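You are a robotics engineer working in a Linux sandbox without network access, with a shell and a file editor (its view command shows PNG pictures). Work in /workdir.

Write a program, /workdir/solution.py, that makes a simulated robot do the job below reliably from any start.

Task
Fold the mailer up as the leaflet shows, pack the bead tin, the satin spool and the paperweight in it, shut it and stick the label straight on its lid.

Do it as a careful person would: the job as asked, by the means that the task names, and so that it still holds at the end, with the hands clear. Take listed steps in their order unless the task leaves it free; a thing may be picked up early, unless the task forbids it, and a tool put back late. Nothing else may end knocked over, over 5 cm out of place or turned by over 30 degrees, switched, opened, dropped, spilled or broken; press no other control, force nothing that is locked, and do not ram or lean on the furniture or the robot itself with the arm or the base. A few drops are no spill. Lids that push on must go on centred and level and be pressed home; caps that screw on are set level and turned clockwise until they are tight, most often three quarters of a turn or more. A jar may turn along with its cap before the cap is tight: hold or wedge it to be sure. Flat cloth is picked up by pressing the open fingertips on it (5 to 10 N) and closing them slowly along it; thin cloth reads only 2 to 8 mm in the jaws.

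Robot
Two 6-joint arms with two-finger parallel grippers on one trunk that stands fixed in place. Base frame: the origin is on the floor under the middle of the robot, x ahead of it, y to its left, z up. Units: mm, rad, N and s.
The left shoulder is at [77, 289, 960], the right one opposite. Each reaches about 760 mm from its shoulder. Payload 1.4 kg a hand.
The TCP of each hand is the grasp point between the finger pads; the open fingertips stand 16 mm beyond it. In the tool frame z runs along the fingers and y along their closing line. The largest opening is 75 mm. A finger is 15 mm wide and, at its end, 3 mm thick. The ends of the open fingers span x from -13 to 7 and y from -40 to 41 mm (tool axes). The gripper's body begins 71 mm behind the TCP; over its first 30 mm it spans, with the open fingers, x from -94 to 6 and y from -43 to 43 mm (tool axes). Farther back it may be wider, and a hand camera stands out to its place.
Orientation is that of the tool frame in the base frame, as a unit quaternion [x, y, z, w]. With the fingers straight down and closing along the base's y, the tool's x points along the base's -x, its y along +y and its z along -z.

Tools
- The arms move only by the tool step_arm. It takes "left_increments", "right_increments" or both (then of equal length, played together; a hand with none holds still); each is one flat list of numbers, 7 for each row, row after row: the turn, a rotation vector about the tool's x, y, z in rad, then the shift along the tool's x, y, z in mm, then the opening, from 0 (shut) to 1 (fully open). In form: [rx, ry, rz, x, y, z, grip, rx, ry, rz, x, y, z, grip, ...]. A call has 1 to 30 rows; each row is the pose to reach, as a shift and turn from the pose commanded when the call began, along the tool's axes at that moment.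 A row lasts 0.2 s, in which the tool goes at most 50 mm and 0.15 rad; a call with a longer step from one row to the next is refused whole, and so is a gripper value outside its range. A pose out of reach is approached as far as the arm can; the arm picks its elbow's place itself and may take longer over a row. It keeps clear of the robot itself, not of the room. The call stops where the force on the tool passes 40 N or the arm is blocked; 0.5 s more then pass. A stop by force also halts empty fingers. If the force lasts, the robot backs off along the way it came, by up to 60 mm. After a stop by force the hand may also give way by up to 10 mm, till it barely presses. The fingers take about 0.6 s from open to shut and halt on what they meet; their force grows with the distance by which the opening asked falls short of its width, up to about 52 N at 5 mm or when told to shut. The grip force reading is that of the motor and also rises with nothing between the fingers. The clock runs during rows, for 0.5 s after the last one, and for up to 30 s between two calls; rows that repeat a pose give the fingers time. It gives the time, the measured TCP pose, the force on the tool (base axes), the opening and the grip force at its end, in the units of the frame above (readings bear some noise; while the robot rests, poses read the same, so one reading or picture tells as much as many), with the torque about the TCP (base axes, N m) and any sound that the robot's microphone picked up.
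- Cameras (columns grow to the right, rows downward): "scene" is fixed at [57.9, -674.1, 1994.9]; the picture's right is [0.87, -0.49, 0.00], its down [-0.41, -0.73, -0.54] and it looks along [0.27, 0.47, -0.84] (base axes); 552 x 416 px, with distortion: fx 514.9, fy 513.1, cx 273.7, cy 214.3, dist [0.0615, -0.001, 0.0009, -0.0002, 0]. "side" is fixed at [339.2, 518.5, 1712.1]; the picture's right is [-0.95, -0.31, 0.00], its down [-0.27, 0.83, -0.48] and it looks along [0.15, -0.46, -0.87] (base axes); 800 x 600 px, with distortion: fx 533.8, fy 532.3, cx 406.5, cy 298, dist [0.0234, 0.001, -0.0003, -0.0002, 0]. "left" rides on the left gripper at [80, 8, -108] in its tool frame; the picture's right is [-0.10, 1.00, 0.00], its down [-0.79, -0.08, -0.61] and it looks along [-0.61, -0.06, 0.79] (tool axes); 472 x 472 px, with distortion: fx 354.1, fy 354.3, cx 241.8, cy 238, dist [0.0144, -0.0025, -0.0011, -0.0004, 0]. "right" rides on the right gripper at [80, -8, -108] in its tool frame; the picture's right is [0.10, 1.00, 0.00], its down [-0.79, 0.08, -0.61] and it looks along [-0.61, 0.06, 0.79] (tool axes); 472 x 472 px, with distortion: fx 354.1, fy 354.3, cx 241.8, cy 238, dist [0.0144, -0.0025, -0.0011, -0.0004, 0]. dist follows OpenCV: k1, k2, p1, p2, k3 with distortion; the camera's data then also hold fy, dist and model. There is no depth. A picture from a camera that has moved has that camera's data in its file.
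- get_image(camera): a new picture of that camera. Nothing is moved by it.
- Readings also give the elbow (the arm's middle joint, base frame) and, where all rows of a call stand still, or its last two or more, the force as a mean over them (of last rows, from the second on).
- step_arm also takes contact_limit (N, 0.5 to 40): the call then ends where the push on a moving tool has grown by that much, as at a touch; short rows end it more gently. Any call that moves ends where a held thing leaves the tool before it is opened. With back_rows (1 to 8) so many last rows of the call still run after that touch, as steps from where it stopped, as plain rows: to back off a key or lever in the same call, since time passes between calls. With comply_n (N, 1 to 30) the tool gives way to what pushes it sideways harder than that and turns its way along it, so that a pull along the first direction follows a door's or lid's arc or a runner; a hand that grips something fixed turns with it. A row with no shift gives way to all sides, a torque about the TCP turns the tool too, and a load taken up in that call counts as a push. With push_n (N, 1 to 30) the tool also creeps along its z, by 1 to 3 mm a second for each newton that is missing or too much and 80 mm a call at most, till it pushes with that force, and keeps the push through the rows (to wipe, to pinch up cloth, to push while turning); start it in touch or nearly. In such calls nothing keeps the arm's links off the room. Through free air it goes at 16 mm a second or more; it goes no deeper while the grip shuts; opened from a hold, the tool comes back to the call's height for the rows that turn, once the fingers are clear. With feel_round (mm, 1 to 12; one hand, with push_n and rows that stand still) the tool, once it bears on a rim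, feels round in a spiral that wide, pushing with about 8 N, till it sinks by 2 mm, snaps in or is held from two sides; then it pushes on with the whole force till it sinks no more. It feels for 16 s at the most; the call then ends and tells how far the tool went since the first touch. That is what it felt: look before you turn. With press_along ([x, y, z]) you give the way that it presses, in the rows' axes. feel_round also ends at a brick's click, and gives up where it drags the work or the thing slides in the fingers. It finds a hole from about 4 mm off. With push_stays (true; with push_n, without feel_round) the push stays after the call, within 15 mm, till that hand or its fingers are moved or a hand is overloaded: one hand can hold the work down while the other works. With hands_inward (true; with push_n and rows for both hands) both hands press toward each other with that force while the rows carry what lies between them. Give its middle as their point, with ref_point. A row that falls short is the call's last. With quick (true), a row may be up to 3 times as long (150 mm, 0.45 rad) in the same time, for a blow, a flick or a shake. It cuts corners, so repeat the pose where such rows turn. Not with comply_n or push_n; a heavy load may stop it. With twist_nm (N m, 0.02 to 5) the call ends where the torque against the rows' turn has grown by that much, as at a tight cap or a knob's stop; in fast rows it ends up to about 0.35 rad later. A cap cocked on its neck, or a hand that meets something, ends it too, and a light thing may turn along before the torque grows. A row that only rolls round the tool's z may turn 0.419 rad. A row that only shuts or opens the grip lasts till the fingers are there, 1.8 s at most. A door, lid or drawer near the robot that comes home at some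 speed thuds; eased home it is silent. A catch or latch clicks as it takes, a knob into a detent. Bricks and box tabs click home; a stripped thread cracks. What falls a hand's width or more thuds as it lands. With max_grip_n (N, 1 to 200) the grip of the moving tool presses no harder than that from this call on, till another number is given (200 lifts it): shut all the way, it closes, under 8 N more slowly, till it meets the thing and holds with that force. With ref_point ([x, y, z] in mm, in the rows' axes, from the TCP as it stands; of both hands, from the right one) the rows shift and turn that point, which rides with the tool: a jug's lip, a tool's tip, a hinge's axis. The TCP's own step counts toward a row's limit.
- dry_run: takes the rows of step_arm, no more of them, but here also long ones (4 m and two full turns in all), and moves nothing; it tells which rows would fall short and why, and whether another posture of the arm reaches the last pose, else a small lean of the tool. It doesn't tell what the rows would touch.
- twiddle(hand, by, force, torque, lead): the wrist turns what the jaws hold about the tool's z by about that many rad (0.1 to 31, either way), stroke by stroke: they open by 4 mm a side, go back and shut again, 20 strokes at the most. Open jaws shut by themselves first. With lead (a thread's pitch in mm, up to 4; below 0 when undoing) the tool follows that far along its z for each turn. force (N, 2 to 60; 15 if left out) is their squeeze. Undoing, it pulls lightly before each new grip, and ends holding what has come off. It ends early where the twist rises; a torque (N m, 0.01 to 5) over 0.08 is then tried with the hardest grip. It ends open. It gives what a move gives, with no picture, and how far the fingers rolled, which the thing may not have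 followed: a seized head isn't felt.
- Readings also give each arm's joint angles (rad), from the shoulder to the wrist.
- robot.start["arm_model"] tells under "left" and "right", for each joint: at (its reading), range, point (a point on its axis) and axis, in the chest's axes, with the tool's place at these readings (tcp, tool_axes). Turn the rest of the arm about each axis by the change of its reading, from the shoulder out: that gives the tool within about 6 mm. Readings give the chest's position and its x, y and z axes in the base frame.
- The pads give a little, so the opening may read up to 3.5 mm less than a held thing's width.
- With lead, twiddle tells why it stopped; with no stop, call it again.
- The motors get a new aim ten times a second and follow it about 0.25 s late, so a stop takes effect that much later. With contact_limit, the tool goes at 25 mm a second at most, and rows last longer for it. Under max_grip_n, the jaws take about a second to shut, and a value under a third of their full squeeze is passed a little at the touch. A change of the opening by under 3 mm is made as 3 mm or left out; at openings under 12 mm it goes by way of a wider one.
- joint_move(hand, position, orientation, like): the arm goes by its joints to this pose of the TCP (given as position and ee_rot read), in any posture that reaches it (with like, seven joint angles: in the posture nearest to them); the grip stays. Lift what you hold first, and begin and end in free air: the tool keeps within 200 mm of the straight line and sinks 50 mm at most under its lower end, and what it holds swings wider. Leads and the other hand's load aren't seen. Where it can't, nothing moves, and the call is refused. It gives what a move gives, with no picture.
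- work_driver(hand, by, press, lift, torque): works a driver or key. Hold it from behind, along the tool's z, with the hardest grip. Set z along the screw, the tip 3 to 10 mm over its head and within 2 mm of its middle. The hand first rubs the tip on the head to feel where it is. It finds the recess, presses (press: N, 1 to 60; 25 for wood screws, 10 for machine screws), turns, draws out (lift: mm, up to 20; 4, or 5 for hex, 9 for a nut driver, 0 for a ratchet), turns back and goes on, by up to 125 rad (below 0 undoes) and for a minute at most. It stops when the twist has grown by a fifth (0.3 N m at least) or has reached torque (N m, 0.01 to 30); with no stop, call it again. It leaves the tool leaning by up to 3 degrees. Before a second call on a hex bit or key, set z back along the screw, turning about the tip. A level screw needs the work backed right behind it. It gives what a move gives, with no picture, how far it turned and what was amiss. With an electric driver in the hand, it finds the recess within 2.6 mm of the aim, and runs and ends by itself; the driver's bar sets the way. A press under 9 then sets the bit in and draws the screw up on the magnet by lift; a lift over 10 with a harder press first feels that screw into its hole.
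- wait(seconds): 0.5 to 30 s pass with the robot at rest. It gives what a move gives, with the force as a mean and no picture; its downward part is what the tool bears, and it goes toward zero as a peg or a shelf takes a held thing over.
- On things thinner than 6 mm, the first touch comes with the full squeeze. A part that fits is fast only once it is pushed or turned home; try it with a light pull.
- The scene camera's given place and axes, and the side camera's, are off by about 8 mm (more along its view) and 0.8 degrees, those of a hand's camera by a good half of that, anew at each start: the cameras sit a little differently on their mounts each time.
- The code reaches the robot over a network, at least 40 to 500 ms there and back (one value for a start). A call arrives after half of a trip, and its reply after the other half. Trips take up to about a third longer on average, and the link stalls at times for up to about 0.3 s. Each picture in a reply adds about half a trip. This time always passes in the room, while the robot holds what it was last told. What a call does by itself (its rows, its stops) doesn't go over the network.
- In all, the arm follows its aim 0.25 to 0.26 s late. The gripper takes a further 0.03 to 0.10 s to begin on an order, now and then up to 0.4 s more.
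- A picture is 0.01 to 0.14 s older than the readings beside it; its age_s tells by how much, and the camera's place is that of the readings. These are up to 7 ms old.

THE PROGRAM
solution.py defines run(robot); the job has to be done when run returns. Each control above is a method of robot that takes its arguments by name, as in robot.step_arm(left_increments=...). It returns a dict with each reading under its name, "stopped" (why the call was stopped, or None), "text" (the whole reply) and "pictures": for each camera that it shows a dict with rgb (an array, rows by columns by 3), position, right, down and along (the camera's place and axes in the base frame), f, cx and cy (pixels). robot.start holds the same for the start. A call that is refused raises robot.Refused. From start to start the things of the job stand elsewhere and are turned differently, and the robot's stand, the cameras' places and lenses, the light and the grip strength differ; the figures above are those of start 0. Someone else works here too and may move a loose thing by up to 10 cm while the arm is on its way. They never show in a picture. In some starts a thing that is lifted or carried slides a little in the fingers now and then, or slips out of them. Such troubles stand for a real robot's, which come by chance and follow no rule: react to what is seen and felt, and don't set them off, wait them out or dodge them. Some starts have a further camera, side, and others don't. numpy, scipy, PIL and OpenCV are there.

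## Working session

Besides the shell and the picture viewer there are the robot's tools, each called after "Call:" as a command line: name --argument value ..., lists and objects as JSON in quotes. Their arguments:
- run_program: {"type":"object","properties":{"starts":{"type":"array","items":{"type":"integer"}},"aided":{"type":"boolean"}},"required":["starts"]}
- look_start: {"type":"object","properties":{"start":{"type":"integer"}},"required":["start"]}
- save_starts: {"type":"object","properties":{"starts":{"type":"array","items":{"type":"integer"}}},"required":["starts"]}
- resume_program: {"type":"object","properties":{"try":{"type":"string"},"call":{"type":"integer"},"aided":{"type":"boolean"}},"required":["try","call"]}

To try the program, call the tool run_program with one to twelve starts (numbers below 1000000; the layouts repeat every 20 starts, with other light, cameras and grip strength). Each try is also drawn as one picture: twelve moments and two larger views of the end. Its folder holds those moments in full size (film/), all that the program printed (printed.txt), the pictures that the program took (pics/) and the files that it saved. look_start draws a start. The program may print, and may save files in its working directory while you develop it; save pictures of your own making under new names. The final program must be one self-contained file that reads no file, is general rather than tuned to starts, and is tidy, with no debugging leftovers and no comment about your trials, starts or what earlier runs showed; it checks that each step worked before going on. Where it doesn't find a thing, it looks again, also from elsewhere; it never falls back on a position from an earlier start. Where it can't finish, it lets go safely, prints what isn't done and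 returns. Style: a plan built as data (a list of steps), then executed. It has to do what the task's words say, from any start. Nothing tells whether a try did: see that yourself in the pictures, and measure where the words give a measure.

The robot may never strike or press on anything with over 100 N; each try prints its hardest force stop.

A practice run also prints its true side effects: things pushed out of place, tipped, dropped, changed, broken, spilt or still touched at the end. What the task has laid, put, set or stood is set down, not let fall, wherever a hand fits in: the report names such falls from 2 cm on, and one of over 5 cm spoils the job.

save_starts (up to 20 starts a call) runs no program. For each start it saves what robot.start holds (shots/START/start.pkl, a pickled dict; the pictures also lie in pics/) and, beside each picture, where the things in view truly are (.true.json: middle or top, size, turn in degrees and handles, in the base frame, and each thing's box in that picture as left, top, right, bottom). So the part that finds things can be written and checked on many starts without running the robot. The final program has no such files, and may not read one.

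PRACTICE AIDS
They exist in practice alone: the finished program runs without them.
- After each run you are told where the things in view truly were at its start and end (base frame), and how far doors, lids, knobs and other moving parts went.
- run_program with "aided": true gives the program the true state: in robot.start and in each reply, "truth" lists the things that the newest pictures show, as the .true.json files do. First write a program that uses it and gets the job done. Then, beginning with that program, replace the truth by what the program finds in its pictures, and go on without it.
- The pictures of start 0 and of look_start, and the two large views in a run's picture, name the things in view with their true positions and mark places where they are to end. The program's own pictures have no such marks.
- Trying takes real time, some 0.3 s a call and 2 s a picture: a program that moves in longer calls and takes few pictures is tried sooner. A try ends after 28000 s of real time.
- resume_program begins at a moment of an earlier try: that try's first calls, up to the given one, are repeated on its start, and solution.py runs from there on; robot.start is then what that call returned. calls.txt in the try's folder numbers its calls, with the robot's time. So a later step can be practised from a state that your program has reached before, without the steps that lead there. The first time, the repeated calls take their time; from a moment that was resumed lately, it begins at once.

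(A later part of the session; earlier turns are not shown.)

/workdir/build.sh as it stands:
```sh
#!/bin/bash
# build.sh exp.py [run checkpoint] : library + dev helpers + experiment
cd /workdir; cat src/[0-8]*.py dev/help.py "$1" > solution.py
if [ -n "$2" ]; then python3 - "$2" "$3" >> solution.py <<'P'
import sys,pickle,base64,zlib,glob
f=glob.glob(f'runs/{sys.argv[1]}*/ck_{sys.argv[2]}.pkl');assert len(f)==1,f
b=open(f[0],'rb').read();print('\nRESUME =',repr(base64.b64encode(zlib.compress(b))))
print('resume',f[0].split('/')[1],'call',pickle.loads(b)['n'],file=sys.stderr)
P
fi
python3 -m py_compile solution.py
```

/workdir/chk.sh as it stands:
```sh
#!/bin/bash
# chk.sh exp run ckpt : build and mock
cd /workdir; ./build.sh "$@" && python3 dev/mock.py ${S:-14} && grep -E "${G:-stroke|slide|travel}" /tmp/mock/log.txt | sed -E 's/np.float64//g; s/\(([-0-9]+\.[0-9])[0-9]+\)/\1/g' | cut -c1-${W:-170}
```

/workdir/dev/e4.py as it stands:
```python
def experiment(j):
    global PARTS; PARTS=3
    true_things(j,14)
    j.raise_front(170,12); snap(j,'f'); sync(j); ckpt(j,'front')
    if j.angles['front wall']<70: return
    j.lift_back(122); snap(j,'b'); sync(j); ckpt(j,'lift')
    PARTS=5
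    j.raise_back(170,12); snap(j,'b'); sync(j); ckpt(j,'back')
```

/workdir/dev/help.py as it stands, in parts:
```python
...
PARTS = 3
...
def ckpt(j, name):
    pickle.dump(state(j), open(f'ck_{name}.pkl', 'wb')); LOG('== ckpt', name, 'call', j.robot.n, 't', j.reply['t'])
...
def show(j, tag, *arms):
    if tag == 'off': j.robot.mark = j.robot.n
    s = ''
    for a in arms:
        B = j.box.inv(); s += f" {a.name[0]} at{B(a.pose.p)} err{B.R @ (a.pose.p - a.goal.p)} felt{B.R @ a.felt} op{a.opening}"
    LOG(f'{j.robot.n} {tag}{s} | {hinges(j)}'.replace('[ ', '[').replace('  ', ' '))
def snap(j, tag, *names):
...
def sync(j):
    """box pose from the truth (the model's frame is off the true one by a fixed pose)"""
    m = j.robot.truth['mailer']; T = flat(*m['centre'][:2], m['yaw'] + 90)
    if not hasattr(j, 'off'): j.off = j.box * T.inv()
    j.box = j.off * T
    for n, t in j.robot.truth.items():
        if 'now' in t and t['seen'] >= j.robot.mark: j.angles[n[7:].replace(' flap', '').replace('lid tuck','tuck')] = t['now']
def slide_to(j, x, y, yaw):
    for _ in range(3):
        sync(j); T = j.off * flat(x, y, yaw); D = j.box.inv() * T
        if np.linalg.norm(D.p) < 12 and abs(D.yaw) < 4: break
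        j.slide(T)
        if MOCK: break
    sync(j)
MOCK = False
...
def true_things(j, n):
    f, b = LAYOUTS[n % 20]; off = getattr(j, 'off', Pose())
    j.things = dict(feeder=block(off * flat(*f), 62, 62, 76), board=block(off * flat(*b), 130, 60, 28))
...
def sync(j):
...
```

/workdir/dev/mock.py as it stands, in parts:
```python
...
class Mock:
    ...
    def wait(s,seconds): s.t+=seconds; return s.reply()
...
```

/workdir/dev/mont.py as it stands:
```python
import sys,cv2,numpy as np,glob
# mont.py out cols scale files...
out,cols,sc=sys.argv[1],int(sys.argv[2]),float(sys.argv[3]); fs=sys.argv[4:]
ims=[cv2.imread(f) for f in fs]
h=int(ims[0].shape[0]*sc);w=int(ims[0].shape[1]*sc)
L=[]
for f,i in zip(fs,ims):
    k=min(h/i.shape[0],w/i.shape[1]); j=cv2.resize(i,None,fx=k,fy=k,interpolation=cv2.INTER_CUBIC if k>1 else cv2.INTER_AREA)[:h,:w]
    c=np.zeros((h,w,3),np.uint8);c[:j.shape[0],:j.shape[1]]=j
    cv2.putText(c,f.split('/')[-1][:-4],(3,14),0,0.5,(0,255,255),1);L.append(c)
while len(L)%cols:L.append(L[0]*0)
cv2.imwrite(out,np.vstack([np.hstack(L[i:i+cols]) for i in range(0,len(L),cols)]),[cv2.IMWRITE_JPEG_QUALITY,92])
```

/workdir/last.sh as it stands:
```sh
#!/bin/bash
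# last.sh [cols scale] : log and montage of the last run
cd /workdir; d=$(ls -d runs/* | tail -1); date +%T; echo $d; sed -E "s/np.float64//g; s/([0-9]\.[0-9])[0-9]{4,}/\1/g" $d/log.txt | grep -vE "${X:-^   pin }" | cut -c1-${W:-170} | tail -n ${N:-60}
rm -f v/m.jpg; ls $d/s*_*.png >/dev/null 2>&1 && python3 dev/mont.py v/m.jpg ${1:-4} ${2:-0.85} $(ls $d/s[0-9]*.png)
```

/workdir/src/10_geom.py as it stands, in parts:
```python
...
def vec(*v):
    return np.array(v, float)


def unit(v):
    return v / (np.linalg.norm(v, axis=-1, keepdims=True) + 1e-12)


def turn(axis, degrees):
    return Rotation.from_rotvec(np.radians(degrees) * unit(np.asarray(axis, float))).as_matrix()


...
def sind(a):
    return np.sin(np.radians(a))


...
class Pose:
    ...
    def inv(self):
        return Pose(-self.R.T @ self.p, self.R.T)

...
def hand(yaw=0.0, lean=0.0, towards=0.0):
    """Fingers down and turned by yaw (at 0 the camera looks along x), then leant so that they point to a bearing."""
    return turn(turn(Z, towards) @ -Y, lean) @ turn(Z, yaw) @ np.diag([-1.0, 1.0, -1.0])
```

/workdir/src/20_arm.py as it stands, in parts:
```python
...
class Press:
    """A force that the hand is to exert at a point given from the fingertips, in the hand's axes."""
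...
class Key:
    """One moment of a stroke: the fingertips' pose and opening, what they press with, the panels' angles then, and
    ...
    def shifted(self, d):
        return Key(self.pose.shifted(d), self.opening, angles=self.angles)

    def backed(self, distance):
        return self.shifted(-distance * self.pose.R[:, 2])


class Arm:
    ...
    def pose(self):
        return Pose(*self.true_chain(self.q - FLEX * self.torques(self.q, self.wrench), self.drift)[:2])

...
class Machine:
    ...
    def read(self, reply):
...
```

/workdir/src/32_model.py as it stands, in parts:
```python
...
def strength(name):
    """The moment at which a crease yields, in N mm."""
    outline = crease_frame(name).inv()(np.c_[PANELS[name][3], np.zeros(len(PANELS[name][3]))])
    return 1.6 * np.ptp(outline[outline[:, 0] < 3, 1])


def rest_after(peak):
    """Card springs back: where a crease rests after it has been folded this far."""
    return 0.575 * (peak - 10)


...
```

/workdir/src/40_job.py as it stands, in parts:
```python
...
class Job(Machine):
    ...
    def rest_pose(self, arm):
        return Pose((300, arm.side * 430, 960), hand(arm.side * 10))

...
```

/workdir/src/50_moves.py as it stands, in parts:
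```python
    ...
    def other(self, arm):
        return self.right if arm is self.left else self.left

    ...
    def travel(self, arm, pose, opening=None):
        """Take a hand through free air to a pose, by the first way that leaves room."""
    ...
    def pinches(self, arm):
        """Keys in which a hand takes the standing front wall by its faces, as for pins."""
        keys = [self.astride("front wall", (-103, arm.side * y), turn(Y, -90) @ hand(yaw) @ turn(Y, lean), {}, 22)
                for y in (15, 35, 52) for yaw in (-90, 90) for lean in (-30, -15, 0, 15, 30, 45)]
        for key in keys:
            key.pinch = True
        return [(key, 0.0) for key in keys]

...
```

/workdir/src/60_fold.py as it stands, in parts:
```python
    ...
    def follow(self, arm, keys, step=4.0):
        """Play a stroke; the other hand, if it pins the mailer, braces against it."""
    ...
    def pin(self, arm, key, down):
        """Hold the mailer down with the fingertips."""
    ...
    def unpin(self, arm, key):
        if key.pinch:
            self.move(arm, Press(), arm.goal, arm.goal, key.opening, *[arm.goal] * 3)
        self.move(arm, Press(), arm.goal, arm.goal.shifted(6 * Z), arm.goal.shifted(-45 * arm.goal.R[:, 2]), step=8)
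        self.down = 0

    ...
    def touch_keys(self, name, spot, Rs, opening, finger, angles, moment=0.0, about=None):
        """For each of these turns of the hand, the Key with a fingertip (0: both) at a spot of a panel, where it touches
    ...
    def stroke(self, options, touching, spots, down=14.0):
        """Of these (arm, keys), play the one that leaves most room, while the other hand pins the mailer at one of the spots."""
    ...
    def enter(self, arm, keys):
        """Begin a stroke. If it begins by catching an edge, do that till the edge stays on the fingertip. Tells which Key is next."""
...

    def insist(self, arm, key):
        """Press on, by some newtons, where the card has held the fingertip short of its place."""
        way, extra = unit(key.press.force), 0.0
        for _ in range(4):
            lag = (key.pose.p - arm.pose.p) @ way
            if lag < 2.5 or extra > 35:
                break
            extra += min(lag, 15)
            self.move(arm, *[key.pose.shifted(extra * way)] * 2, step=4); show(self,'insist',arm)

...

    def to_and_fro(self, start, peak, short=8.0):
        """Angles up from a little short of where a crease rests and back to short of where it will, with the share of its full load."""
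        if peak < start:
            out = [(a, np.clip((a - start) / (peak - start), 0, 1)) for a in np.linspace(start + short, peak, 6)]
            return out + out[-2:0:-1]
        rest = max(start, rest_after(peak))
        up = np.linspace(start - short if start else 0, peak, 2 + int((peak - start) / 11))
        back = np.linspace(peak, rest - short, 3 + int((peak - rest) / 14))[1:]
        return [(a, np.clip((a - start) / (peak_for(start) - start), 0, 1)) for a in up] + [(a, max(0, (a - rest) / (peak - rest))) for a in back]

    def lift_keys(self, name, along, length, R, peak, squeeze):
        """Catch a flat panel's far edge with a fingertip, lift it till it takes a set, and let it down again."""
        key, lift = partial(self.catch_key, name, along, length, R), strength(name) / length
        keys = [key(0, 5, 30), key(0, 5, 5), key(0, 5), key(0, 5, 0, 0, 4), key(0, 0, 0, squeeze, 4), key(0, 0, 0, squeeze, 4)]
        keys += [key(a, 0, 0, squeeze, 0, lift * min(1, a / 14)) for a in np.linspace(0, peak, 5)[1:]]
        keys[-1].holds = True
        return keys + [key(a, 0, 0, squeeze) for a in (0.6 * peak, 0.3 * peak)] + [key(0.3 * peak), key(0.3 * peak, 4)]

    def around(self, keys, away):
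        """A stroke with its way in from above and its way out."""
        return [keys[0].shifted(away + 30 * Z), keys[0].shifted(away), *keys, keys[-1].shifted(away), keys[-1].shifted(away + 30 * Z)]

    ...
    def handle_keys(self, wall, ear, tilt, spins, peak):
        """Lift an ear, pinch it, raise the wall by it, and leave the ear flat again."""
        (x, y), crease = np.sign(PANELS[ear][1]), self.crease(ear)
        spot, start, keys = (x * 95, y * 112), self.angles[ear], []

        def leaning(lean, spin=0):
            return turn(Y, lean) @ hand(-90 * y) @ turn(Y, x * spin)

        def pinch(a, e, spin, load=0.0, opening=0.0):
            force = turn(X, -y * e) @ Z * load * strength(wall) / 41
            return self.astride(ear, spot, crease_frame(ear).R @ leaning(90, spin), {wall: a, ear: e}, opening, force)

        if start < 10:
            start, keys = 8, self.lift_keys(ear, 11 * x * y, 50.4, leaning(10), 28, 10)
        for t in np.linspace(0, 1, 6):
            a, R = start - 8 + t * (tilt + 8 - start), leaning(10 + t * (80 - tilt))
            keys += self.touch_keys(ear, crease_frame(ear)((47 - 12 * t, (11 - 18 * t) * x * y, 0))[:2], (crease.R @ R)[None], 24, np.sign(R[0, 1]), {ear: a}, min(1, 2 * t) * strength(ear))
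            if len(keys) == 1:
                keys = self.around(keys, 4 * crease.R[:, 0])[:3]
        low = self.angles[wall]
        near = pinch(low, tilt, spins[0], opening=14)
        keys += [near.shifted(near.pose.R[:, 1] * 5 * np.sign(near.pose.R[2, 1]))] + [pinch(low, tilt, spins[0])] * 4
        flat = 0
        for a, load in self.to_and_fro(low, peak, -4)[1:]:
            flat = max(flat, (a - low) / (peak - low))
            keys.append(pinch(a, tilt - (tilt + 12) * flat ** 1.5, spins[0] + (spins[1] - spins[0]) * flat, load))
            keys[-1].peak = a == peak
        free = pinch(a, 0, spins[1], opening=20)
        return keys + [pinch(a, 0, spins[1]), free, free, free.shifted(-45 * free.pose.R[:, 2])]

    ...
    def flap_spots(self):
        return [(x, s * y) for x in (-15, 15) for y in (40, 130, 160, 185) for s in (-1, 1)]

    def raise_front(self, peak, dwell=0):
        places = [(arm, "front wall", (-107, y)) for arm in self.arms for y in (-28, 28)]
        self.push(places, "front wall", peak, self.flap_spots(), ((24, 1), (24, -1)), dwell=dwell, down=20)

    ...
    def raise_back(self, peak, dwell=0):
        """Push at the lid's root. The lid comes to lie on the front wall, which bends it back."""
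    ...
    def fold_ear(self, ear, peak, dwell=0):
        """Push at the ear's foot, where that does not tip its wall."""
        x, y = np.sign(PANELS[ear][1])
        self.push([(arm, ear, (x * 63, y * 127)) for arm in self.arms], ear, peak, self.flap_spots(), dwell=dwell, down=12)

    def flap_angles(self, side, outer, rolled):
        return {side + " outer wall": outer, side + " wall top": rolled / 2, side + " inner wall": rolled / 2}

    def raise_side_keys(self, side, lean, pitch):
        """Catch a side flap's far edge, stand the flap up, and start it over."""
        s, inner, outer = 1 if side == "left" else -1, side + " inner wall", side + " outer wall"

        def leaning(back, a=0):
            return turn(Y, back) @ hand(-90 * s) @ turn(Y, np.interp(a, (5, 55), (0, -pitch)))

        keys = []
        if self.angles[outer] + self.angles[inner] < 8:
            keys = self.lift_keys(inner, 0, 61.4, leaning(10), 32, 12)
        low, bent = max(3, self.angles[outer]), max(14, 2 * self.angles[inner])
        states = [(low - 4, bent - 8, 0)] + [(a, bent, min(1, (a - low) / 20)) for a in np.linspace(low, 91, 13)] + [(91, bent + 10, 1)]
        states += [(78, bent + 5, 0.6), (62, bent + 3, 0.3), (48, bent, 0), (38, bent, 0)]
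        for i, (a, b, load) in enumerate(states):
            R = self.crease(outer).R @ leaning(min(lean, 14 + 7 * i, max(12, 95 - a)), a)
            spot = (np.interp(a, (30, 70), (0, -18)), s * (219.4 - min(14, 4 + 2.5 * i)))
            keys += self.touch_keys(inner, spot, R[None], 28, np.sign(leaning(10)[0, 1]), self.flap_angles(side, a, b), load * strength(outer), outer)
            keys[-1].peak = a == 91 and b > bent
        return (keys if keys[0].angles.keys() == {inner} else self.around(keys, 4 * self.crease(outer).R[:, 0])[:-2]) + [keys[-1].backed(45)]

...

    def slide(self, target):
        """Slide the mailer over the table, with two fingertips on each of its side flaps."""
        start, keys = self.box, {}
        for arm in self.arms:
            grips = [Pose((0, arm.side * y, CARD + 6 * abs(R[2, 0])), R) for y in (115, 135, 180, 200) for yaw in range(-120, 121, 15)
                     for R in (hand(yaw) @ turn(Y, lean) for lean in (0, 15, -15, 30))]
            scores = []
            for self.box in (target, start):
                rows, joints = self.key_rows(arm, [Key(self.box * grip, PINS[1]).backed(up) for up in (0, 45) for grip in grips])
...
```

Call:
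resume_program --try "048_start14" --call 128 --aided true

```text
start 14: the program ran to its end; ended at 368 s after 13 calls; force stops 0; side effects: none; picture: runs/059_start14/film.png
truly, at the start (base frame, mm): mailer middle [356.0, 108.0, 741.0], turned -88.0 degrees; bead tin middle [399.0, -214.0, 758.0], turned -74.0 degrees; mailer inside top [360.0, 108.0, 743.0], turned -88.0 degrees; satin spool middle [312.0, -230.0, 758.0], turned -74.0 degrees; paperweight middle [482.0, -185.0, 758.0], turned -68.0 degrees; label middle [371.0, 424.0, 815.0], turned -107.0 degrees; mailer left outer wall middle [352.0, 228.0, 741.0], turned to -0.0 degrees (shut 90.0, open 0.0); mailer left wall top middle [350.0, 263.0, 741.0], turned to 0.0 degrees (shut 90.0, open 0.0); mailer left front ear middle [268.0, 213.0, 741.0], turned to -0.0 degrees (shut 90.0, open 0.0); mailer left back ear middle [436.0, 220.0, 741.0], turned to 0.0 degrees (shut 90.0, open 0.0); mailer front wall middle [271.0, 105.0, 741.0], turned to 0.0 degrees (shut 90.0, open 0.0); mailer left inner wall middle [349.0, 297.0, 741.0], turned to 0.0 degrees (shut 90.0, open 0.0); mailer back wall middle [442.0, 111.0, 741.0], turned to -0.0 degrees (shut 90.0, open 0.0); mailer left lid wing middle [522.0, 215.0, 741.0], turned to 0.0 degrees (shut 90.0, open 0.0); mailer lid middle [526.0, 115.0, 741.0], turned to -0.0 degrees (shut 90.0, open 0.0); mailer right outer wall middle [361.0, -12.0, 741.0], turned to -0.0 degrees (shut 90.0, open 0.0)
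truly, at the end (base frame, mm): mailer middle [407.0, 96.0, 742.0], turned -82.0 degrees; bead tin middle [399.0, -214.0, 758.0], turned -74.0 degrees; mailer inside top [411.0, 97.0, 743.0], turned -82.0 degrees; satin spool middle [312.0, -230.0, 758.0], turned -74.0 degrees; paperweight middle [482.0, -185.0, 758.0], turned -68.0 degrees; label middle [371.0, 424.0, 815.0], turned -107.0 degrees; label feeder middle [408.0, 412.0, 777.0], turned -107.0 degrees; mailer left inner wall middle [382.0, 283.0, 741.0], turned to 0.5 degrees (shut 90.0, open 0.0); mailer left wall top middle [386.0, 250.0, 742.0], turned to -0.5 degrees (shut 90.0, open 0.0); mailer left front ear middle [321.0, 194.0, 766.0], turned to 7.5 degrees (shut 90.0, open 0.0); mailer left outer wall middle [391.0, 215.0, 742.0], turned to -0.0 degrees (shut 90.0, open 0.0); order picking board middle [398.0, -209.0, 744.0], turned -74.0 degrees; mailer left back ear middle [464.0, 212.0, 767.0], turned to 18.3 degrees (shut 90.0, open 0.0); mailer left lid wing middle [535.0, 214.0, 816.0], turned to 0.0 degrees (shut 90.0, open 0.0); mailer front wall middle [333.0, 86.0, 765.0], turned to 48.1 degrees (shut 90.0, open 0.0); mailer back wall middle [484.0, 106.0, 762.0], turned to 40.0 degrees (shut 90.0, open 0.0)
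truly, parts that move: mailer left outer wall turns from 90 (shut) to 0 (open) degrees: -0 at the start, -0 to 0.1 on the way, -0 at the end; mailer left wall top turns from 90 (shut) to 0 (open) degrees: 0 at the start, -0.5 to 0.2 on the way, -0.5 at the end; mailer left front ear turns from 90 (shut) to 0 (open) degrees: -0 at the start, -0 to 7.6 on the way, 7.5 at the end; mailer left back ear turns from 90 (shut) to 0 (open) degrees: 0 at the start, 0 to 18.3 on the way, 18.3 at the end; mailer front wall turns from 90 (shut) to 0 (open) degrees: 0 at the start, 0 to 92 on the way, 48.1 at the end; mailer left inner wall turns from 90 (shut) to 0 (open) degrees: 0 at the start, 0 to 0.6 on the way, 0.5 at the end; mailer back wall turns from 90 (shut) to 0 (open) degrees: -0 at the start, -0 to 40 on the way, 40 at the end; mailer left lid wing turns from 90 (shut) to 0 (open) degrees: 0 at the start, 0 to 0 on the way, 0 at the end
```

```bash
cd /workdir && N=60 X='^   pin |push|stroke|^[0-9]+ pin' W=200 ./last.sh 3 0.9
```

```text
03:54:09
runs/059_start14
133 {'ront wall': 81} r at[-44.4 27.4 71.2] err[9. -0.6 11.2] felt[2.7 0.5 -0.7] op24.4 | M407,96,742 8 t0 fw=92.0
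134 {'ront wall': 125} r at[-2.7 21.2 47.1] err[11.4 -6.8 -4.5] felt[-0.6 -0.1 0.7] op24.2 | M407,96,742 8 t0 fw=48.2
135 {'ront wall': 170} r at[1.2 20.5 10.2] err[-6.5 -7.5 -9. ] felt[1.  0.9 -2.6] op24.2 | M407,96,741 8 t0 
137 off | M407,96,742 8 t0 
141 snap f | M407,96,742 8 t0 
  state fw=48 bw=40 Lfe=8 Lbe=18
== ckpt front call 141 t 367.8
```

```bash
cd /workdir && python3 - <<'E'
s=open('src/60_fold.py').read()
i=s.index('    def insist(self'); k=s.index('    def to_and_fro(self')
s=s[:i]+'''    def track(self, arm, keys):
        """Play a stroke a little at a time, and aim off by what the fingertips are found to miss. Tells how far off."""
        off = np.zeros(3)
        parts = np.array_split(np.array(keys), (len(keys) + 1) // 2)
        for i, part in enumerate(parts + [keys[-1:] * 2] * 3):
            self.follow(arm, [key.aimed(off) for key in part]); (i % PARTS == 0 or i >= len(parts) - 1) and show(self,str([round(v) for k,v in (part[-1].angles or {}).items()])+f' off{self.box.R.T@off}',arm)
            miss, way = part[-1].pose.p - arm.pose.p, unit(part[-1].press.force)
            if i >= len(parts) - 1 and miss @ way < 2.5:
                break
            off = off + 0.7 * miss
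            across = off - off @ way * way
            off = np.clip(off @ way, -15, 40) * way + across / max(1, np.linalg.norm(across) / 14)
        return off

    def perform(self, arm, keys, pin, down, dwell=0):
        """Pin the mailer, play a stroke with a pause at its peak, and take both hands away."""
        holder, top = self.other(arm), [key.peak for key in keys].index(True) + 1
        self.pin(holder, pin, down); show(self,'pin',holder)
        off = self.track(arm, keys[self.enter(arm, keys):top])
        if dwell:
            self.read(self.robot.wait(seconds=dwell))
        self.follow(arm, [key.aimed(off * 0.5 ** (i + 1)) for i, key in enumerate(keys[top:])], step=7); show(self,'off')
        self.angles.update({name: max(self.angles[name], rest_after(a)) for name, a in keys[top - 1].angles.items()})
        self.travel(arm, self.rest_pose(arm))
        self.unpin(holder, pin)
        self.travel(holder, self.rest_pose(holder))

'''+s[k:]
s=s.replace('(-107, y)) for arm in self.arms for y in (-28, 28)]','(-101, y)) for arm in self.arms for y in (-28, 28)]')
open('src/60_fold.py','w').write(s)
s=open('src/20_arm.py').read()
s=s.replace('''    def backed(self''','''    def aimed(self, off):
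        return Key(self.pose.shifted(off), self.opening, self.press, self.angles)

    def backed(self''')
open('src/20_arm.py','w').write(s)
s=open('src/32_model.py').read()
s=s.replace("return 1.6 * np.ptp","return 1.3 * np.ptp")
open('src/32_model.py','w').write(s)
E
sed -i 's/PARTS=3/PARTS=2/; s/PARTS=5/PARTS=1/' dev/e4.py
time G='push|stroke|travel' W=200 ./chk.sh dev/e4.py 048 fstart
```

```text
mock t 148 ok
  push front wall 170 [(2.1), (1.1), (2.6), (1.1), (1.1), (3.0), (1.1), (4.1)] 2.34291878134772 ('front wall', (24, 1), 11.0) ('right', (20.8, 'floor'), 'slant', [1, 1, 1, 1, 1, 1])
  push back wall 122 [(9.2), (7.9), (19.8), inf] 8.501021436341063 ('lid', (0, 0), 12.4) ('left', (18.7, 'left lid wing'), 'slant', [39, 22, 3, 22, 39])
  push back wall 170 [(46.7), (39.8), inf, (28.2), (39.0), inf] 29.397695850364258 ('lid', (0, 0), 11.1) ('right', (-2.0, 'right lid wing'), 'slant', [13, 1, 1, 15, 1, 11])resume 048_start14 call 128

real	0m22.710s
user	0m24.906s
sys	0m0.449s
```

Call:
resume_program --try "048_start14" --call 128 --aided true

```text
start 14: the program ran to its end; ended at 496 s after 52 calls; force stops 0; side effects: none; picture: runs/060_start14/film.png
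truly, at the start (base frame, mm): mailer middle [356.0, 108.0, 741.0], turned -88.0 degrees; bead tin middle [399.0, -214.0, 758.0], turned -74.0 degrees; mailer inside top [360.0, 108.0, 743.0], turned -88.0 degrees; satin spool middle [312.0, -230.0, 758.0], turned -74.0 degrees; paperweight middle [482.0, -185.0, 758.0], turned -68.0 degrees; label middle [371.0, 424.0, 815.0], turned -107.0 degrees; mailer left outer wall middle [352.0, 228.0, 741.0], turned to -0.0 degrees (shut 90.0, open 0.0); mailer left wall top middle [350.0, 263.0, 741.0], turned to 0.0 degrees (shut 90.0, open 0.0); mailer left front ear middle [268.0, 213.0, 741.0], turned to -0.0 degrees (shut 90.0, open 0.0); mailer left back ear middle [436.0, 220.0, 741.0], turned to 0.0 degrees (shut 90.0, open 0.0); mailer front wall middle [271.0, 105.0, 741.0], turned to 0.0 degrees (shut 90.0, open 0.0); mailer left inner wall middle [349.0, 297.0, 741.0], turned to 0.0 degrees (shut 90.0, open 0.0); mailer back wall middle [442.0, 111.0, 741.0], turned to -0.0 degrees (shut 90.0, open 0.0); mailer left lid wing middle [522.0, 215.0, 741.0], turned to 0.0 degrees (shut 90.0, open 0.0); mailer lid middle [526.0, 115.0, 741.0], turned to -0.0 degrees (shut 90.0, open 0.0); mailer right outer wall middle [361.0, -12.0, 741.0], turned to -0.0 degrees (shut 90.0, open 0.0)
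truly, at the end (base frame, mm): mailer middle [417.0, 98.0, 742.0], turned -79.0 degrees; bead tin middle [399.0, -214.0, 758.0], turned -74.0 degrees; satin spool middle [312.0, -230.0, 758.0], turned -74.0 degrees; paperweight middle [482.0, -185.0, 758.0], turned -68.0 degrees; label middle [371.0, 424.0, 815.0], turned -107.0 degrees; label feeder middle [408.0, 412.0, 777.0], turned -107.0 degrees; mailer left inner wall middle [382.0, 284.0, 742.0], turned to 0.8 degrees (shut 90.0, open 0.0); mailer left lid wing middle [452.0, 207.0, 857.0], turned to 0.0 degrees (shut 90.0, open 0.0); mailer left wall top middle [388.0, 250.0, 742.0], turned to -0.8 degrees (shut 90.0, open 0.0); mailer left front ear middle [329.0, 186.0, 771.0], turned to -41.3 degrees (shut 90.0, open 0.0); mailer left outer wall middle [395.0, 216.0, 742.0], turned to -0.0 degrees (shut 90.0, open 0.0); mailer left back ear middle [456.0, 216.0, 772.0], turned to -12.2 degrees (shut 90.0, open 0.0); order picking board middle [398.0, -209.0, 744.0], turned -74.0 degrees; mailer tuck flap middle [469.0, 108.0, 937.0], turned to 0.7 degrees (shut 90.0, open 0.0); mailer lid middle [471.0, 108.0, 857.0], turned to 1.5 degrees (shut 90.0, open 0.0); mailer front wall middle [363.0, 88.0, 773.0], turned to 88.1 degrees (shut 90.0, open 0.0)
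truly, parts that move: mailer left outer wall turns from 90 (shut) to 0 (open) degrees: -0 at the start, -6.4 to 0.7 on the way, -0 at the end; mailer left wall top turns from 90 (shut) to 0 (open) degrees: 0 at the start, -0.9 to 2.5 on the way, -0.8 at the end; mailer left front ear turns from 90 (shut) to 0 (open) degrees: -0 at the start, -73 to 7.6 on the way, -41.3 at the end; mailer left back ear turns from 90 (shut) to 0 (open) degrees: 0 at the start, -12.2 to 18.3 on the way, -12.2 at the end; mailer front wall turns from 90 (shut) to 0 (open) degrees: 0 at the start, 0 to 160.8 on the way, 88.1 at the end; mailer left inner wall turns from 90 (shut) to 0 (open) degrees: 0 at the start, 0 to 2.3 on the way, 0.8 at the end; mailer back wall turns from 90 (shut) to 0 (open) degrees: -0 at the start, -0 to 149.4 on the way, 89.1 at the end; mailer left lid wing turns from 90 (shut) to 0 (open) degrees: 0 at the start, 0 to 0 on the way, 0 at the end
```

```bash
cd /workdir && sed -i 's/| grep -vE/| sed -E "s\/\\| M[0-9,]+ -?[0-9]+ t0\/|\/; s\/ op0.0\/\/; s\/\\[ \/[\/g; s\/  +\/ \/g" | grep -vE/' last.sh && N=60 X='^ pin |push|stroke|^[0-9]+ pin' W=200 ./last.sh 3 0.9
```

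```text
03:59:32
runs/060_start14
134 [58] off[0. 0. 0.] r at[-71.9 27.4 44.9] err[-1.7 -0.6 -2. ] felt[0.6 -0.1 0.9] op24.4 | fw=56.6
136 [103] off[0.1 0.4 -0.2] r at[-34.5 26.8 52.4] err[0.3 -1.5 -1.4] felt[4.3 0.1 -0.6] op24.6 | Liw=0.9 Low=-1.2 fw=106.6
138 [148] off[1.1 2. 2.6] r at[-11.9 26.7 38.3] err[-7.9 -3.3 1.6] felt[5.3 1. -5.1] op24.4 | Lfe=-3.4 Low=-0.0 fw=138.2 Rfe=-3.4
139 [170] off[5.9 2.9 -0.3] r at[-8.2 27.7 33.7] err[-15.9 -3.2 16. ] felt[8.6 2.5 -11.6] op24.2 | Lfe=-16.0 fw=144.5 Rfe=-14.8
140 [170] off[12.9 3.1 -11.3] r at[-6. 27.1 30.4] err[-20.7 -4. 23.5] felt[10.7 3. -13.9] op24.2 | Lfe=-25.7 fw=147.9 Rfe=-24.5
141 [170] off[17.4 3.5 -20. ] r at[-4.3 26.8 28.4] err[-23.5 -4.7 30.4] felt[12.5 3.5 -16. ] op24.2 | Lfe=-33.0 fw=150.3 Rfe=-31.9
142 [170] off[18.8 3.6 -27.8] r at[4.1 27.1 27.1] err[-16.5 -4.5 36.7] felt[11.5 3.5 -17.2] op24.2 | Lfe=-40.7 fw=152.4 Rfe=-40.1
144 off | fw=90.1 Rfe=-41.2
148 snap f | 
 state fw=90 bw=40 Lfe=-41 Lbe=18 Rfe=-41
== ckpt front call 148 t 377.1
153 [55, 3] off[0. 0. 0.] l at[180.1 56. 150.6] err[-0.1 1. -2.8] felt[-0.7 -0. 0. ] | M418,98,743 11 t1 lid=0.9 Row=0.9
155 [100, 8] off[0.8 -0.1 3.3] l at[17.2 56. 193.1] err[0. 1.1 -4.4] felt[-0.9 -0.5 -0.4] | M418,98,746 11 t3 lid=6.3 Row=2.3
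156 [122, 8] off[0.2 -0.8 4.1] l at[-58.4 56.3 163.3] err[0.5 2.1 -2. ] felt[-0.8 -0.6 -0.8] | M418,98,744 11 t2 lid=7.4 Rbe=-1.4
158 off | lid=1.1 Row=-0.0
162 snap b | Lwt=1.2 Lbe=14.1
 state fw=90 bw=62 Lfe=-41 Lbe=14 Rfe=-41
== ckpt lift call 162 t 432.0
167 [78, 1] off[0. 0. 0.] r at[82.3 -63.6 73.9] err[1.8 -1.6 0.6] felt[0.4 1. 0.4] | M418,98,743 11 t1 bw=79.6 Rlidwg=3.3
168 [101, 1] off[-1.3 1.1 -0.4] r at[43.2 -61. 71. ] err[-3.2 -0.1 -6. ] felt[-1.4 -0.2 0.1] | Low=-1.1 bw=102.5
169 [124, 1] off[1.8 0.4 4.1] r at[17. -61.9 64.8] err[-2.3 -0.3 -7.5] felt[-2.3 -0.6 -0.8] | M418,99,744 11 t2 Liw=2.3 Lwt=2.5 Low=-6.4 Lbe=11.6 bw=124.5 Row=1.7 Rlidwg=1.5
170 [147, 1] off[2.1 0.3 6.5] r at[3.6 -61.7 55.6] err[8.1 -0.1 1.6] felt[-3.2 -0.6 -2.9] | M418,98,743 11 t1 Lwt=1.2 Low=-3.4 Lbe=2.0 bw=135.3 lid=3.6
171 [170, -40] off[-5. 0.2 0.8] r at[-1.7 -60.4 47.7] err[14.3 1.5 20.4] felt[-3.7 1.1 -6.5] | Liw=0.9 Lwt=-0.8 Low=-0.0 Lbe=-8.7 bw=141.2 lid=7.3 Row=0.0 Rbe=-8.8
172 [170, -40] off[-11.6 -1. -14. ] r at[-3.9 -58.8 42.5] err[18.6 4.2 30. ] felt[-4.1 1.1 -8.5] | bw=145.0 Rbe=-18.3 Rlidwg=0.2
173 [170, -40] off[-16.5 -3.2 -25.2] r at[-5.8 -58.1 40.4] err[21.7 7.1 39. ] felt[-3.7 1.8 -10.1] | bw=146.9 lid=4.0 Rbe=-23.6
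174 [170, -40] off[-20.1 -6. -34.9] r at[-6.6 -57.2 38.6] err[24.5 10.8 47. ] felt[-4.2 1.6 -11.7] | bw=148.1 lid=1.8 Rbe=-27.2
176 off | Lbe=-12.2 bw=89.2 Rbe=-16.1
180 snap b | 
 state fw=88 bw=89 Lfe=-41 Lbe=-12 Rfe=-41? Rbe=-16
== ckpt back call 180 t 495.5
```

```bash
cd /workdir && python3 - <<'E'
s=open('src/60_fold.py').read()
i=s.index('    def lift_keys(self'); k=s.index('    def around(self')
s=s[:i]+'''    def lift_keys(self, name, along, length, R, peak):
        """Catch a flat panel's far edge with a fingertip, lift it till it takes a set, and let it down again."""
        key, lift = partial(self.catch_key, name, along, length, R), strength(name) / length
        keys = [key(0, 5, 30), key(0, 5, 5), key(0, 5), key(0, 5, 0, 0, 4), key(0, 0, 0, 11, 4), key(0, 0, 0, 11, 4)]
        for a in np.arange(0, peak + 1, 7):
            keys.append(key(a, 0, 0, np.interp(a, (0, 7, 30, 60), (9, 8, 5.5, 2.5)), 0, lift * min(1, a / 14)))
            keys[-1].holds, keys[-1].peak = a == 21, a == peak
        return keys + [key(a, 0, 0, 3) for a in (0.75 * peak, 0.5 * peak, 0.3 * peak)] + [key(0.3 * peak), key(0.3 * peak, 4)]

'''+s[k:]
s=s.replace('''            start, keys = 8, self.lift_keys(ear, 11 * x * y, 50.4, leaning(10), 28, 10)
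''','''            start, keys = 8, self.lift_keys(ear, 11 * x * y, 50.4, leaning(10), 28)
            keys[10].peak = False
''')
i=s.index('    def raise_side_keys(self'); k=s.index('    def slide(self')
s=s[:i]+'''    def start_side(self, side):
        """Catch a side flap's far edge and crease its inner wall."""
        s, inner = 1 if side == "left" else -1, side + " inner wall"
        strokes = [self.lift_keys(inner, along, 61.4, turn(Y, 10) @ hand(-90 * s), 77) for along in (0, -12, 12)]
        self.stroke([(getattr(self, side), keys + [keys[-1].backed(45)]) for keys in strokes], [inner], self.flap_spots(), 16)

    def roll_keys(self, side, x, pitch):
        """Push a side flap up and over with the inner finger, then pinch it home against the outer one."""
        s, inner, outer = 1 if side == "left" else -1, side + " inner wall", side + " outer wall"
        low, bent, crease = self.angles[outer], self.angles[inner] + self.angles[side + " wall top"], self.crease(outer)
        states = [(a, bent + 20 * load, load) for a in np.linspace(low - 4, 91, 3 + int((91 - low) / 9)) for load in [np.clip((a - low) / 30, 0, 1)]]
        keys = []
        for a, b, load in states + [(91, b, 1) for b in np.arange(180, states[-1][1] + 4, -9)[::-1]]:
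            R = crease.R @ turn(Y, np.interp(a + b, (45, 100, 170), (34, 22, 0))) @ hand(-90 * s) @ turn(Y, np.interp(a, (5, 70), (0, -pitch)))
            finger, opening = -np.sign((crease.R.T @ R)[0, 1]), np.interp(a + b, (70, 150), (14, 62))
            spot = np.interp(a, (5, 70), (x / 2, x)), s * np.interp(b, (110, 180), (205, 192))
            key, = self.touch_keys(inner, spot, R[None], opening, finger, self.flap_angles(side, a, b), load * strength(outer), outer if a < 91 else inner)
            tip = key.pose((0, opening / 2 * finger, 0))
            if a == 91 and b > 90:
                key.opening = min(62, 0.5 - crease.inv()(tip)[0] + np.interp(b, (90, 108), (6, 0)))
                key.pose.p = tip - key.pose.R @ vec(0, key.opening / 2 * finger, 0)
                key.press = Press(key.press.force * Z - 2 * sind(b - 90) * crease.R[:, 0], (0, key.opening / 2 * finger, 0))
            keys.append(key)
        keys[-1].peak = True
        shut, free = (Key(keys[-1].pose, opening, angles=keys[-1].angles) for opening in (0, 26))
        return self.around(keys, 4 * crease.R[:, 0])[:-2] + [shut] * 6 + [free] * 3 + [free.shifted(45 * Z - 25 * free.pose.R[:, 2])]

    def roll_side(self, side):
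        self.stroke([(getattr(self, side), self.roll_keys(side, x, pitch)) for x in (-18, -26, -10) for pitch in (20, 26, 32)],
                    [f"{side} {name}" for name in ("inner wall", "wall top", "outer wall", "front ear", "back ear")], None, 8)

'''+s[k:]
open('src/60_fold.py','w').write(s)
s=open('src/50_moves.py').read()
s=s.replace('(-103, arm.side * y)','(-106, arm.side * y)').replace("for y in (15, 35, 52)","for y in (0, 18, 35, 50)")
open('src/50_moves.py','w').write(s)
E
cat > dev/e4.py <<'E'
def S(j,tag,ck=False,**mock):
    snap(j,tag); sync(j)
    if MOCK: j.angles.update({k.replace('_',' '):v for k,v in mock.items()})
    if ck: ckpt(j,tag)
def experiment(j):
    global PARTS; PARTS=9
    true_things(j,14); j.things['board'].high=10; snap(j,'a')
    slide_to(j,365,88,4); S(j,'near',1)
    for ear,dwell in (('left back ear',3),('right back ear',30),('left front ear',3),('right front ear',30)):
        j.fold_ear(ear,150,dwell); S(j,'e')
        if not MOCK and j.angles[ear]<50: return
    slide_to(j,385,108,4)
    j.raise_front(95); S(j,'ears',1,front_wall=90)
    PARTS=2
    j.start_side('right'); S(j,'rstart',1)
    if not MOCK and j.angles['right inner wall']<25: return
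    j.raise_back(95); S(j,'square',1,back_wall=89)
    PARTS=1
    j.roll_side('right'); S(j,'rroll',1)
E
time G='push|stroke|travel|  pin left .-5' W=200 ./chk.sh dev/e4.py 060 back
```

```text
mock t 437 ok
  push left back ear 150 [(10.4), inf] 11.208236340782403 ('left back ear', (0, 0), 12.0) ('left', (3.6, 'feeder'), 'slant', [2, 2, 2, 1, 2, 1, 2])
  push right back ear 150 [inf, (11.5)] 12.233587257580016 ('right back ear', (0, 0), 12.2) ('right', (6.2, 'table'), 'slant', [17, 2, 2, 2, 2, 1, 2])
  push left front ear 150 [(9.9), inf] 10.049666353710842 ('left front ear', (0, 0), 14.3) ('left', (9.9, 'left back ear'), 'slant', [2, 7, 2, 2, 2, 2, 2, 2])
  push right front ear 150 [(8.9), (8.3)] 8.50730052777253 ('right front ear', (0, 0), 14.1) ('right', (9.9, 'right back ear'), 'slant', [5, 2, 2, 2, 2, 2, 2, 2])
  push front wall 95 [(0.0), (0.0), (0.0), (0.0), (0.0), (0.0), (0.0), (0.0)] 0.0063308444267886135 ('front wall', (24, -1), 16.2) ('right', (23.3, 'trunk'), 'slant', [2])
  stroke ['right inner wall'] (3.5, 1) (4.5, 'right lid wing') [(6, 'right lid wing', 2), (5, 'right lid wing', 1), (1, 'right lid wing', 0)]
  push back wall 95 [(39.8), (39.3), (58.1), (32.9), (34.1), (100.3)] 32.89964664209545 ('lid', (0, 0), 16.3) ('right', (-1.0, 'right lid wing'), 'slant', [2])
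   pin left [-54.   29.5  43.6] 22 [-0.  -0.9  0.5] [-0.  -0.5 -0.9] twist 0.0 (6, 'left front ear')
   pin left [-54.   29.5  43.6] 22 [-0.  -0.9  0.5] [-0.  -0.5 -0.9] twist 0.0 (6, 'left front ear')
   pin left [-54.   44.5  43.6] 22 [ 0.   0.9 -0.5] [-0.  -0.5 -0.9] twist 0.0 (4, 'tuck')
   pin left [-54.   12.5  43.6] 22 [-0.  -0.9  0.5] [-0.  -0.5 -0.9] twist 0.0 (9, 'other arm')
  stroke ['right inner wall', 'right wall top', 'right outer wall', 'right front ear', 'right back ear'] (8.1, 7) (9.4, 'board') [(10, 'front wall', 4), (10, 'board', 1), (10, 'board', 2), (9, 'board'resume 060_start14 call 180

real	0m41.723s
user	0m45.047s
sys	0m0.421s
```

Call:
resume_program --try "060_start14" --call 180 --aided true

```text
start 14: the program ran to its end; ended at 907 s after 131 calls; force stops 0; side effects: none; picture: runs/061_start14/film.png
truly, at the start (base frame, mm): mailer middle [356.0, 108.0, 741.0], turned -88.0 degrees; bead tin middle [399.0, -214.0, 758.0], turned -74.0 degrees; mailer inside top [360.0, 108.0, 743.0], turned -88.0 degrees; satin spool middle [312.0, -230.0, 758.0], turned -74.0 degrees; paperweight middle [482.0, -185.0, 758.0], turned -68.0 degrees; label middle [371.0, 424.0, 815.0], turned -107.0 degrees; mailer left outer wall middle [352.0, 228.0, 741.0], turned to -0.0 degrees (shut 90.0, open 0.0); mailer left wall top middle [350.0, 263.0, 741.0], turned to 0.0 degrees (shut 90.0, open 0.0); mailer left front ear middle [268.0, 213.0, 741.0], turned to -0.0 degrees (shut 90.0, open 0.0); mailer left back ear middle [436.0, 220.0, 741.0], turned to 0.0 degrees (shut 90.0, open 0.0); mailer front wall middle [271.0, 105.0, 741.0], turned to 0.0 degrees (shut 90.0, open 0.0); mailer left inner wall middle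 [349.0, 297.0, 741.0], turned to 0.0 degrees (shut 90.0, open 0.0); mailer back wall middle [442.0, 111.0, 741.0], turned to -0.0 degrees (shut 90.0, open 0.0); mailer left lid wing middle [522.0, 215.0, 741.0], turned to 0.0 degrees (shut 90.0, open 0.0); mailer lid middle [526.0, 115.0, 741.0], turned to -0.0 degrees (shut 90.0, open 0.0); mailer right outer wall middle [361.0, -12.0, 741.0], turned to -0.0 degrees (shut 90.0, open 0.0)
truly, at the end (base frame, mm): mailer middle [385.0, 108.0, 741.0], turned -85.0 degrees; bead tin middle [399.0, -214.0, 758.0], turned -74.0 degrees; satin spool middle [312.0, -230.0, 758.0], turned -74.0 degrees; paperweight middle [482.0, -185.0, 758.0], turned -68.0 degrees; label middle [371.0, 424.0, 815.0], turned -107.0 degrees; label feeder middle [408.0, 412.0, 777.0], turned -107.0 degrees; mailer left inner wall middle [369.0, 297.0, 742.0], turned to 0.7 degrees (shut 90.0, open 0.0); mailer left lid wing middle [448.0, 214.0, 856.0], turned to 0.0 degrees (shut 90.0, open 0.0); mailer left wall top middle [372.0, 262.0, 742.0], turned to -0.7 degrees (shut 90.0, open 0.0); mailer left outer wall middle [375.0, 228.0, 742.0], turned to 0.1 degrees (shut 90.0, open 0.0); mailer left front ear middle [349.0, 192.0, 771.0], turned to 86.3 degrees (shut 90.0, open 0.0); mailer left back ear middle [413.0, 197.0, 775.0], turned to 85.8 degrees (shut 90.0, open 0.0); order picking board middle [398.0, -209.0, 744.0], turned -74.0 degrees; mailer tuck flap middle [467.0, 115.0, 935.0], turned to 0.5 degrees (shut 90.0, open 0.0); mailer lid middle [456.0, 114.0, 856.0], turned to 0.6 degrees (shut 90.0, open 0.0); mailer front wall middle [333.0, 104.0, 773.0], turned to 92.5 degrees (shut 90.0, open 0.0)
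truly, parts that move: mailer left outer wall turns from 90 (shut) to 0 (open) degrees: -0 at the start, -6.4 to 0.7 on the way, 0.1 at the end; mailer left wall top turns from 90 (shut) to 0 (open) degrees: 0 at the start, -0.9 to 2.5 on the way, -0.7 at the end; mailer left front ear turns from 90 (shut) to 0 (open) degrees: -0 at the start, -73 to 150.6 on the way, 86.3 at the end; mailer left back ear turns from 90 (shut) to 0 (open) degrees: 0 at the start, -12.2 to 150.5 on the way, 85.8 at the end; mailer front wall turns from 90 (shut) to 0 (open) degrees: 0 at the start, 0 to 160.8 on the way, 92.5 at the end; mailer left inner wall turns from 90 (shut) to 0 (open) degrees: 0 at the start, 0 to 2.3 on the way, 0.7 at the end; mailer back wall turns from 90 (shut) to 0 (open) degrees: -0 at the start, -0 to 149.4 on the way, 81.2 at the end; mailer left lid wing turns from 90 (shut) to 0 (open) degrees: 0 at the start, 0 to 0 on the way, 0 at the end
```

```bash
cd /workdir && N=100 X='^ pin |push|stroke|^[0-9]+ pin|lag|slide|snap|ckpt|^[0-9]+ \[-?[0-9]+\] off\[0. 0. 0' W=170 ./last.sh 3 0.9
```

```text
04:12:23
runs/061_start14
 state fw=91? bw=89? Lfe=-41 Lbe=-12 Rfe=-41? Rbe=-16?
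 state fw=88 bw=86 Lfe=-41 Lbe=-12 Rfe=-41 Rbe=-16
 state fw=88 bw=86 Lfe=-41 Lbe=-12 Rfe=-41 Rbe=-16
 state fw=88 bw=86 Lfe=-41 Lbe=-12 Rfe=-41 Rbe=-16
208 [150] off[-2.5 0.8 -1.4] l at[32.2 51.2 11.8] err[4.6 0.4 1.6] felt[0.2 -0.3 0.4] | Lbe=150.5 bw=82.7
210 off | Lbe=86.1
 state fw=88 bw=83 Lfe=-41 Lbe=86 Rfe=-41 Rbe=-16
226 [150] off[0.9 4.2 3.1] r at[28.8 -47.9 13.4] err[-3.1 -2.2 -2.8] felt[0.9 0.6 -0.2] | bw=81.8 Rbe=149.0
228 off | Rbe=89.6
 state fw=88 bw=82 Lfe=-41 Lbe=86 Rfe=-41 Rbe=90
245 [150] off[-1.8 -3.1 1.2] l at[-24.8 51.7 12.7] err[4. 3.1 0.4] felt[-0.5 -1.6 -1.1] | Lfe=150.4 fw=90.4
247 off | Lfe=86.4
 state fw=90 bw=82 Lfe=86 Lbe=86 Rfe=-41 Rbe=90
264 [150] off[-2.3 3.4 1.9] r at[-24.1 -52.4 10.7] err[4.8 -4.1 -1.4] felt[-0.6 1.2 -0.6] | Rfe=145.9
266 off | Rfe=88.4
 state fw=90 bw=82 Lfe=86 Lbe=86 Rfe=88 Rbe=89
 state fw=90 bw=82 Lfe=86 Lbe=86 Rfe=88 Rbe=89
 state fw=90 bw=81 Lfe=86 Lbe=86 Rfe=88 Rbe=89
 state fw=90 bw=81 Lfe=86 Lbe=86 Rfe=88 Rbe=89
290 [95] off[2.9 -1. 0.7] r at[-67. -27. 40.7] err[-6.9 2. -1.5] felt[2.6 0.3 -1. ] op23.7 | 
291 [95] off[5.7 -1.7 1.3] r at[-66.6 -27.3 40.5] err[-9.2 2.5 -2.3] felt[3.3 0.2 -1.6] op23.7 | 
292 [95] off[8.2 -2.2 2. ] r at[-66.1 -27.2 41.1] err[-11.2 3.1 -2.3] felt[3.9 0.2 -2.1] op23.7 | 
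293 off | 
 state fw=92 bw=81 Lfe=86 Lbe=86 Rfe=88 Rbe=89
302 caught r at[-1.7 -204.2 25. ] err[-1.7 -0.8 0.1] felt[0.4 7. -1.2] op24.6 | Riw=8.0 Rwt=8.3 Row=2.7
305 [63] off[1.9 3.3 -0.8] r at[-1.2 -174.9 59.2] err[-3.1 -4.4 2.6] felt[0.8 4. -3.2] op24.2 | Riw=15.7 Rwt=44.2 Row=-0.0
306 [77] off[2.8 4.1 -2.1] r at[-1.1 -160.2 65.6] err[-3.9 -4.6 5.3] felt[1. 3.9 -4.4] op24.2 | Rwt=57.9
307 off | Riw=2.2 Rwt=21.0
 state fw=92 bw=81 Lfe=86 Lbe=86 Rfe=88 Rbe=89 Rwt=21
```

```bash
cd /workdir && cat >> dev/help.py <<'E'
def S(j,tag,ck=False,**mock):
    snap(j,tag); sync(j)
    if MOCK: j.angles.update({k.replace('_',' '):v for k,v in mock.items()})
    if ck: ckpt(j,tag)
E
cat > dev/e4.py <<'E'
def experiment(j):
    global PARTS; PARTS=9
    j.raise_back(95); S(j,'square',1,back_wall=89)
    PARTS=1
    j.roll_side('right'); S(j,'rroll',1)
E
time G='push|stroke|travel|  pin left .-5' W=200 ./chk.sh dev/e4.py 061 rstart
```

```text
mock t 85 ok
  push back wall 95 [(45.4), (43.1), (80.6), (29.5), (28.5), inf] 28.539730242184046 ('lid', (0, 0), 15.7) ('right', (2.4, 'right lid wing'), 'slant', [1])
   pin left [-52.1  12.5  43.5] 22 [ 0.  -0.9  0.5] [-0.  -0.5 -0.9] twist 0.0 (6, 'other arm')
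  stroke ['right inner wall', 'right wall top', 'right outer wall', 'right front ear', 'right back ear'] (1.0, 0) (1.0, 'board') [(1, 'board', 0), (1, 'board', 1), (1, 'board', 2), (1, 'board', 3), (1resume 061_start14 call 311

real	0m9.430s
user	0m9.823s
sys	0m0.328s
```

Call:
resume_program --try "061_start14" --call 311 --aided true

```text
start 14: the program ran to its end; ended at 1003 s after 36 calls; force stops 0; side effects: none; picture: runs/062_start14/film.png
truly, at the start (base frame, mm): mailer middle [356.0, 108.0, 741.0], turned -88.0 degrees; bead tin middle [399.0, -214.0, 758.0], turned -74.0 degrees; mailer inside top [360.0, 108.0, 743.0], turned -88.0 degrees; satin spool middle [312.0, -230.0, 758.0], turned -74.0 degrees; paperweight middle [482.0, -185.0, 758.0], turned -68.0 degrees; label middle [371.0, 424.0, 815.0], turned -107.0 degrees; mailer left outer wall middle [352.0, 228.0, 741.0], turned to -0.0 degrees (shut 90.0, open 0.0); mailer left wall top middle [350.0, 263.0, 741.0], turned to 0.0 degrees (shut 90.0, open 0.0); mailer left front ear middle [268.0, 213.0, 741.0], turned to -0.0 degrees (shut 90.0, open 0.0); mailer left back ear middle [436.0, 220.0, 741.0], turned to 0.0 degrees (shut 90.0, open 0.0); mailer front wall middle [271.0, 105.0, 741.0], turned to 0.0 degrees (shut 90.0, open 0.0); mailer left inner wall middle [349.0, 297.0, 741.0], turned to 0.0 degrees (shut 90.0, open 0.0); mailer back wall middle [442.0, 111.0, 741.0], turned to -0.0 degrees (shut 90.0, open 0.0); mailer left lid wing middle [522.0, 215.0, 741.0], turned to 0.0 degrees (shut 90.0, open 0.0); mailer lid middle [526.0, 115.0, 741.0], turned to -0.0 degrees (shut 90.0, open 0.0); mailer right outer wall middle [361.0, -12.0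, 741.0], turned to -0.0 degrees (shut 90.0, open 0.0)
truly, at the end (base frame, mm): mailer middle [388.0, 108.0, 741.0], turned -85.0 degrees; bead tin middle [399.0, -214.0, 758.0], turned -74.0 degrees; satin spool middle [312.0, -230.0, 758.0], turned -74.0 degrees; paperweight middle [482.0, -185.0, 758.0], turned -68.0 degrees; label middle [371.0, 424.0, 815.0], turned -107.0 degrees; label feeder middle [408.0, 412.0, 777.0], turned -107.0 degrees; mailer left inner wall middle [370.0, 296.0, 742.0], turned to 0.7 degrees (shut 90.0, open 0.0); mailer left lid wing middle [439.0, 213.0, 857.0], turned to 0.0 degrees (shut 90.0, open 0.0); mailer left wall top middle [374.0, 262.0, 742.0], turned to -0.7 degrees (shut 90.0, open 0.0); mailer left front ear middle [350.0, 194.0, 771.0], turned to 79.0 degrees (shut 90.0, open 0.0); mailer left outer wall middle [377.0, 227.0, 742.0], turned to 0.3 degrees (shut 90.0, open 0.0); mailer left back ear middle [412.0, 197.0, 773.0], turned to 85.7 degrees (shut 90.0, open 0.0); order picking board middle [398.0, -209.0, 744.0], turned -74.0 degrees; mailer tuck flap middle [452.0, 114.0, 937.0], turned to 0.5 degrees (shut 90.0, open 0.0); mailer lid middle [448.0, 113.0, 857.0], turned to 0.9 degrees (shut 90.0, open 0.0); mailer front wall middle [335.0, 103.0, 773.0], turned to 92.3 degrees (shut 90.0, open 0.0)
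truly, parts that move: mailer left outer wall turns from 90 (shut) to 0 (open) degrees: -0 at the start, -0.8 to 0.7 on the way, 0.3 at the end; mailer left wall top turns from 90 (shut) to 0 (open) degrees: 0 at the start, -0.8 to 0.7 on the way, -0.7 at the end; mailer left front ear turns from 90 (shut) to 0 (open) degrees: -0 at the start, -41.3 to 150.6 on the way, 79 at the end; mailer left back ear turns from 90 (shut) to 0 (open) degrees: 0 at the start, -12.2 to 150.5 on the way, 85.7 at the end; mailer front wall turns from 90 (shut) to 0 (open) degrees: 0 at the start, 0 to 96 on the way, 92.3 at the end; mailer left inner wall turns from 90 (shut) to 0 (open) degrees: 0 at the start, 0 to 0.9 on the way, 0.7 at the end; mailer back wall turns from 90 (shut) to 0 (open) degrees: -0 at the start, -0 to 92.5 on the way, 86.3 at the end; mailer left lid wing turns from 90 (shut) to 0 (open) degrees: 0 at the start, 0 to 0 on the way, 0 at the end
```

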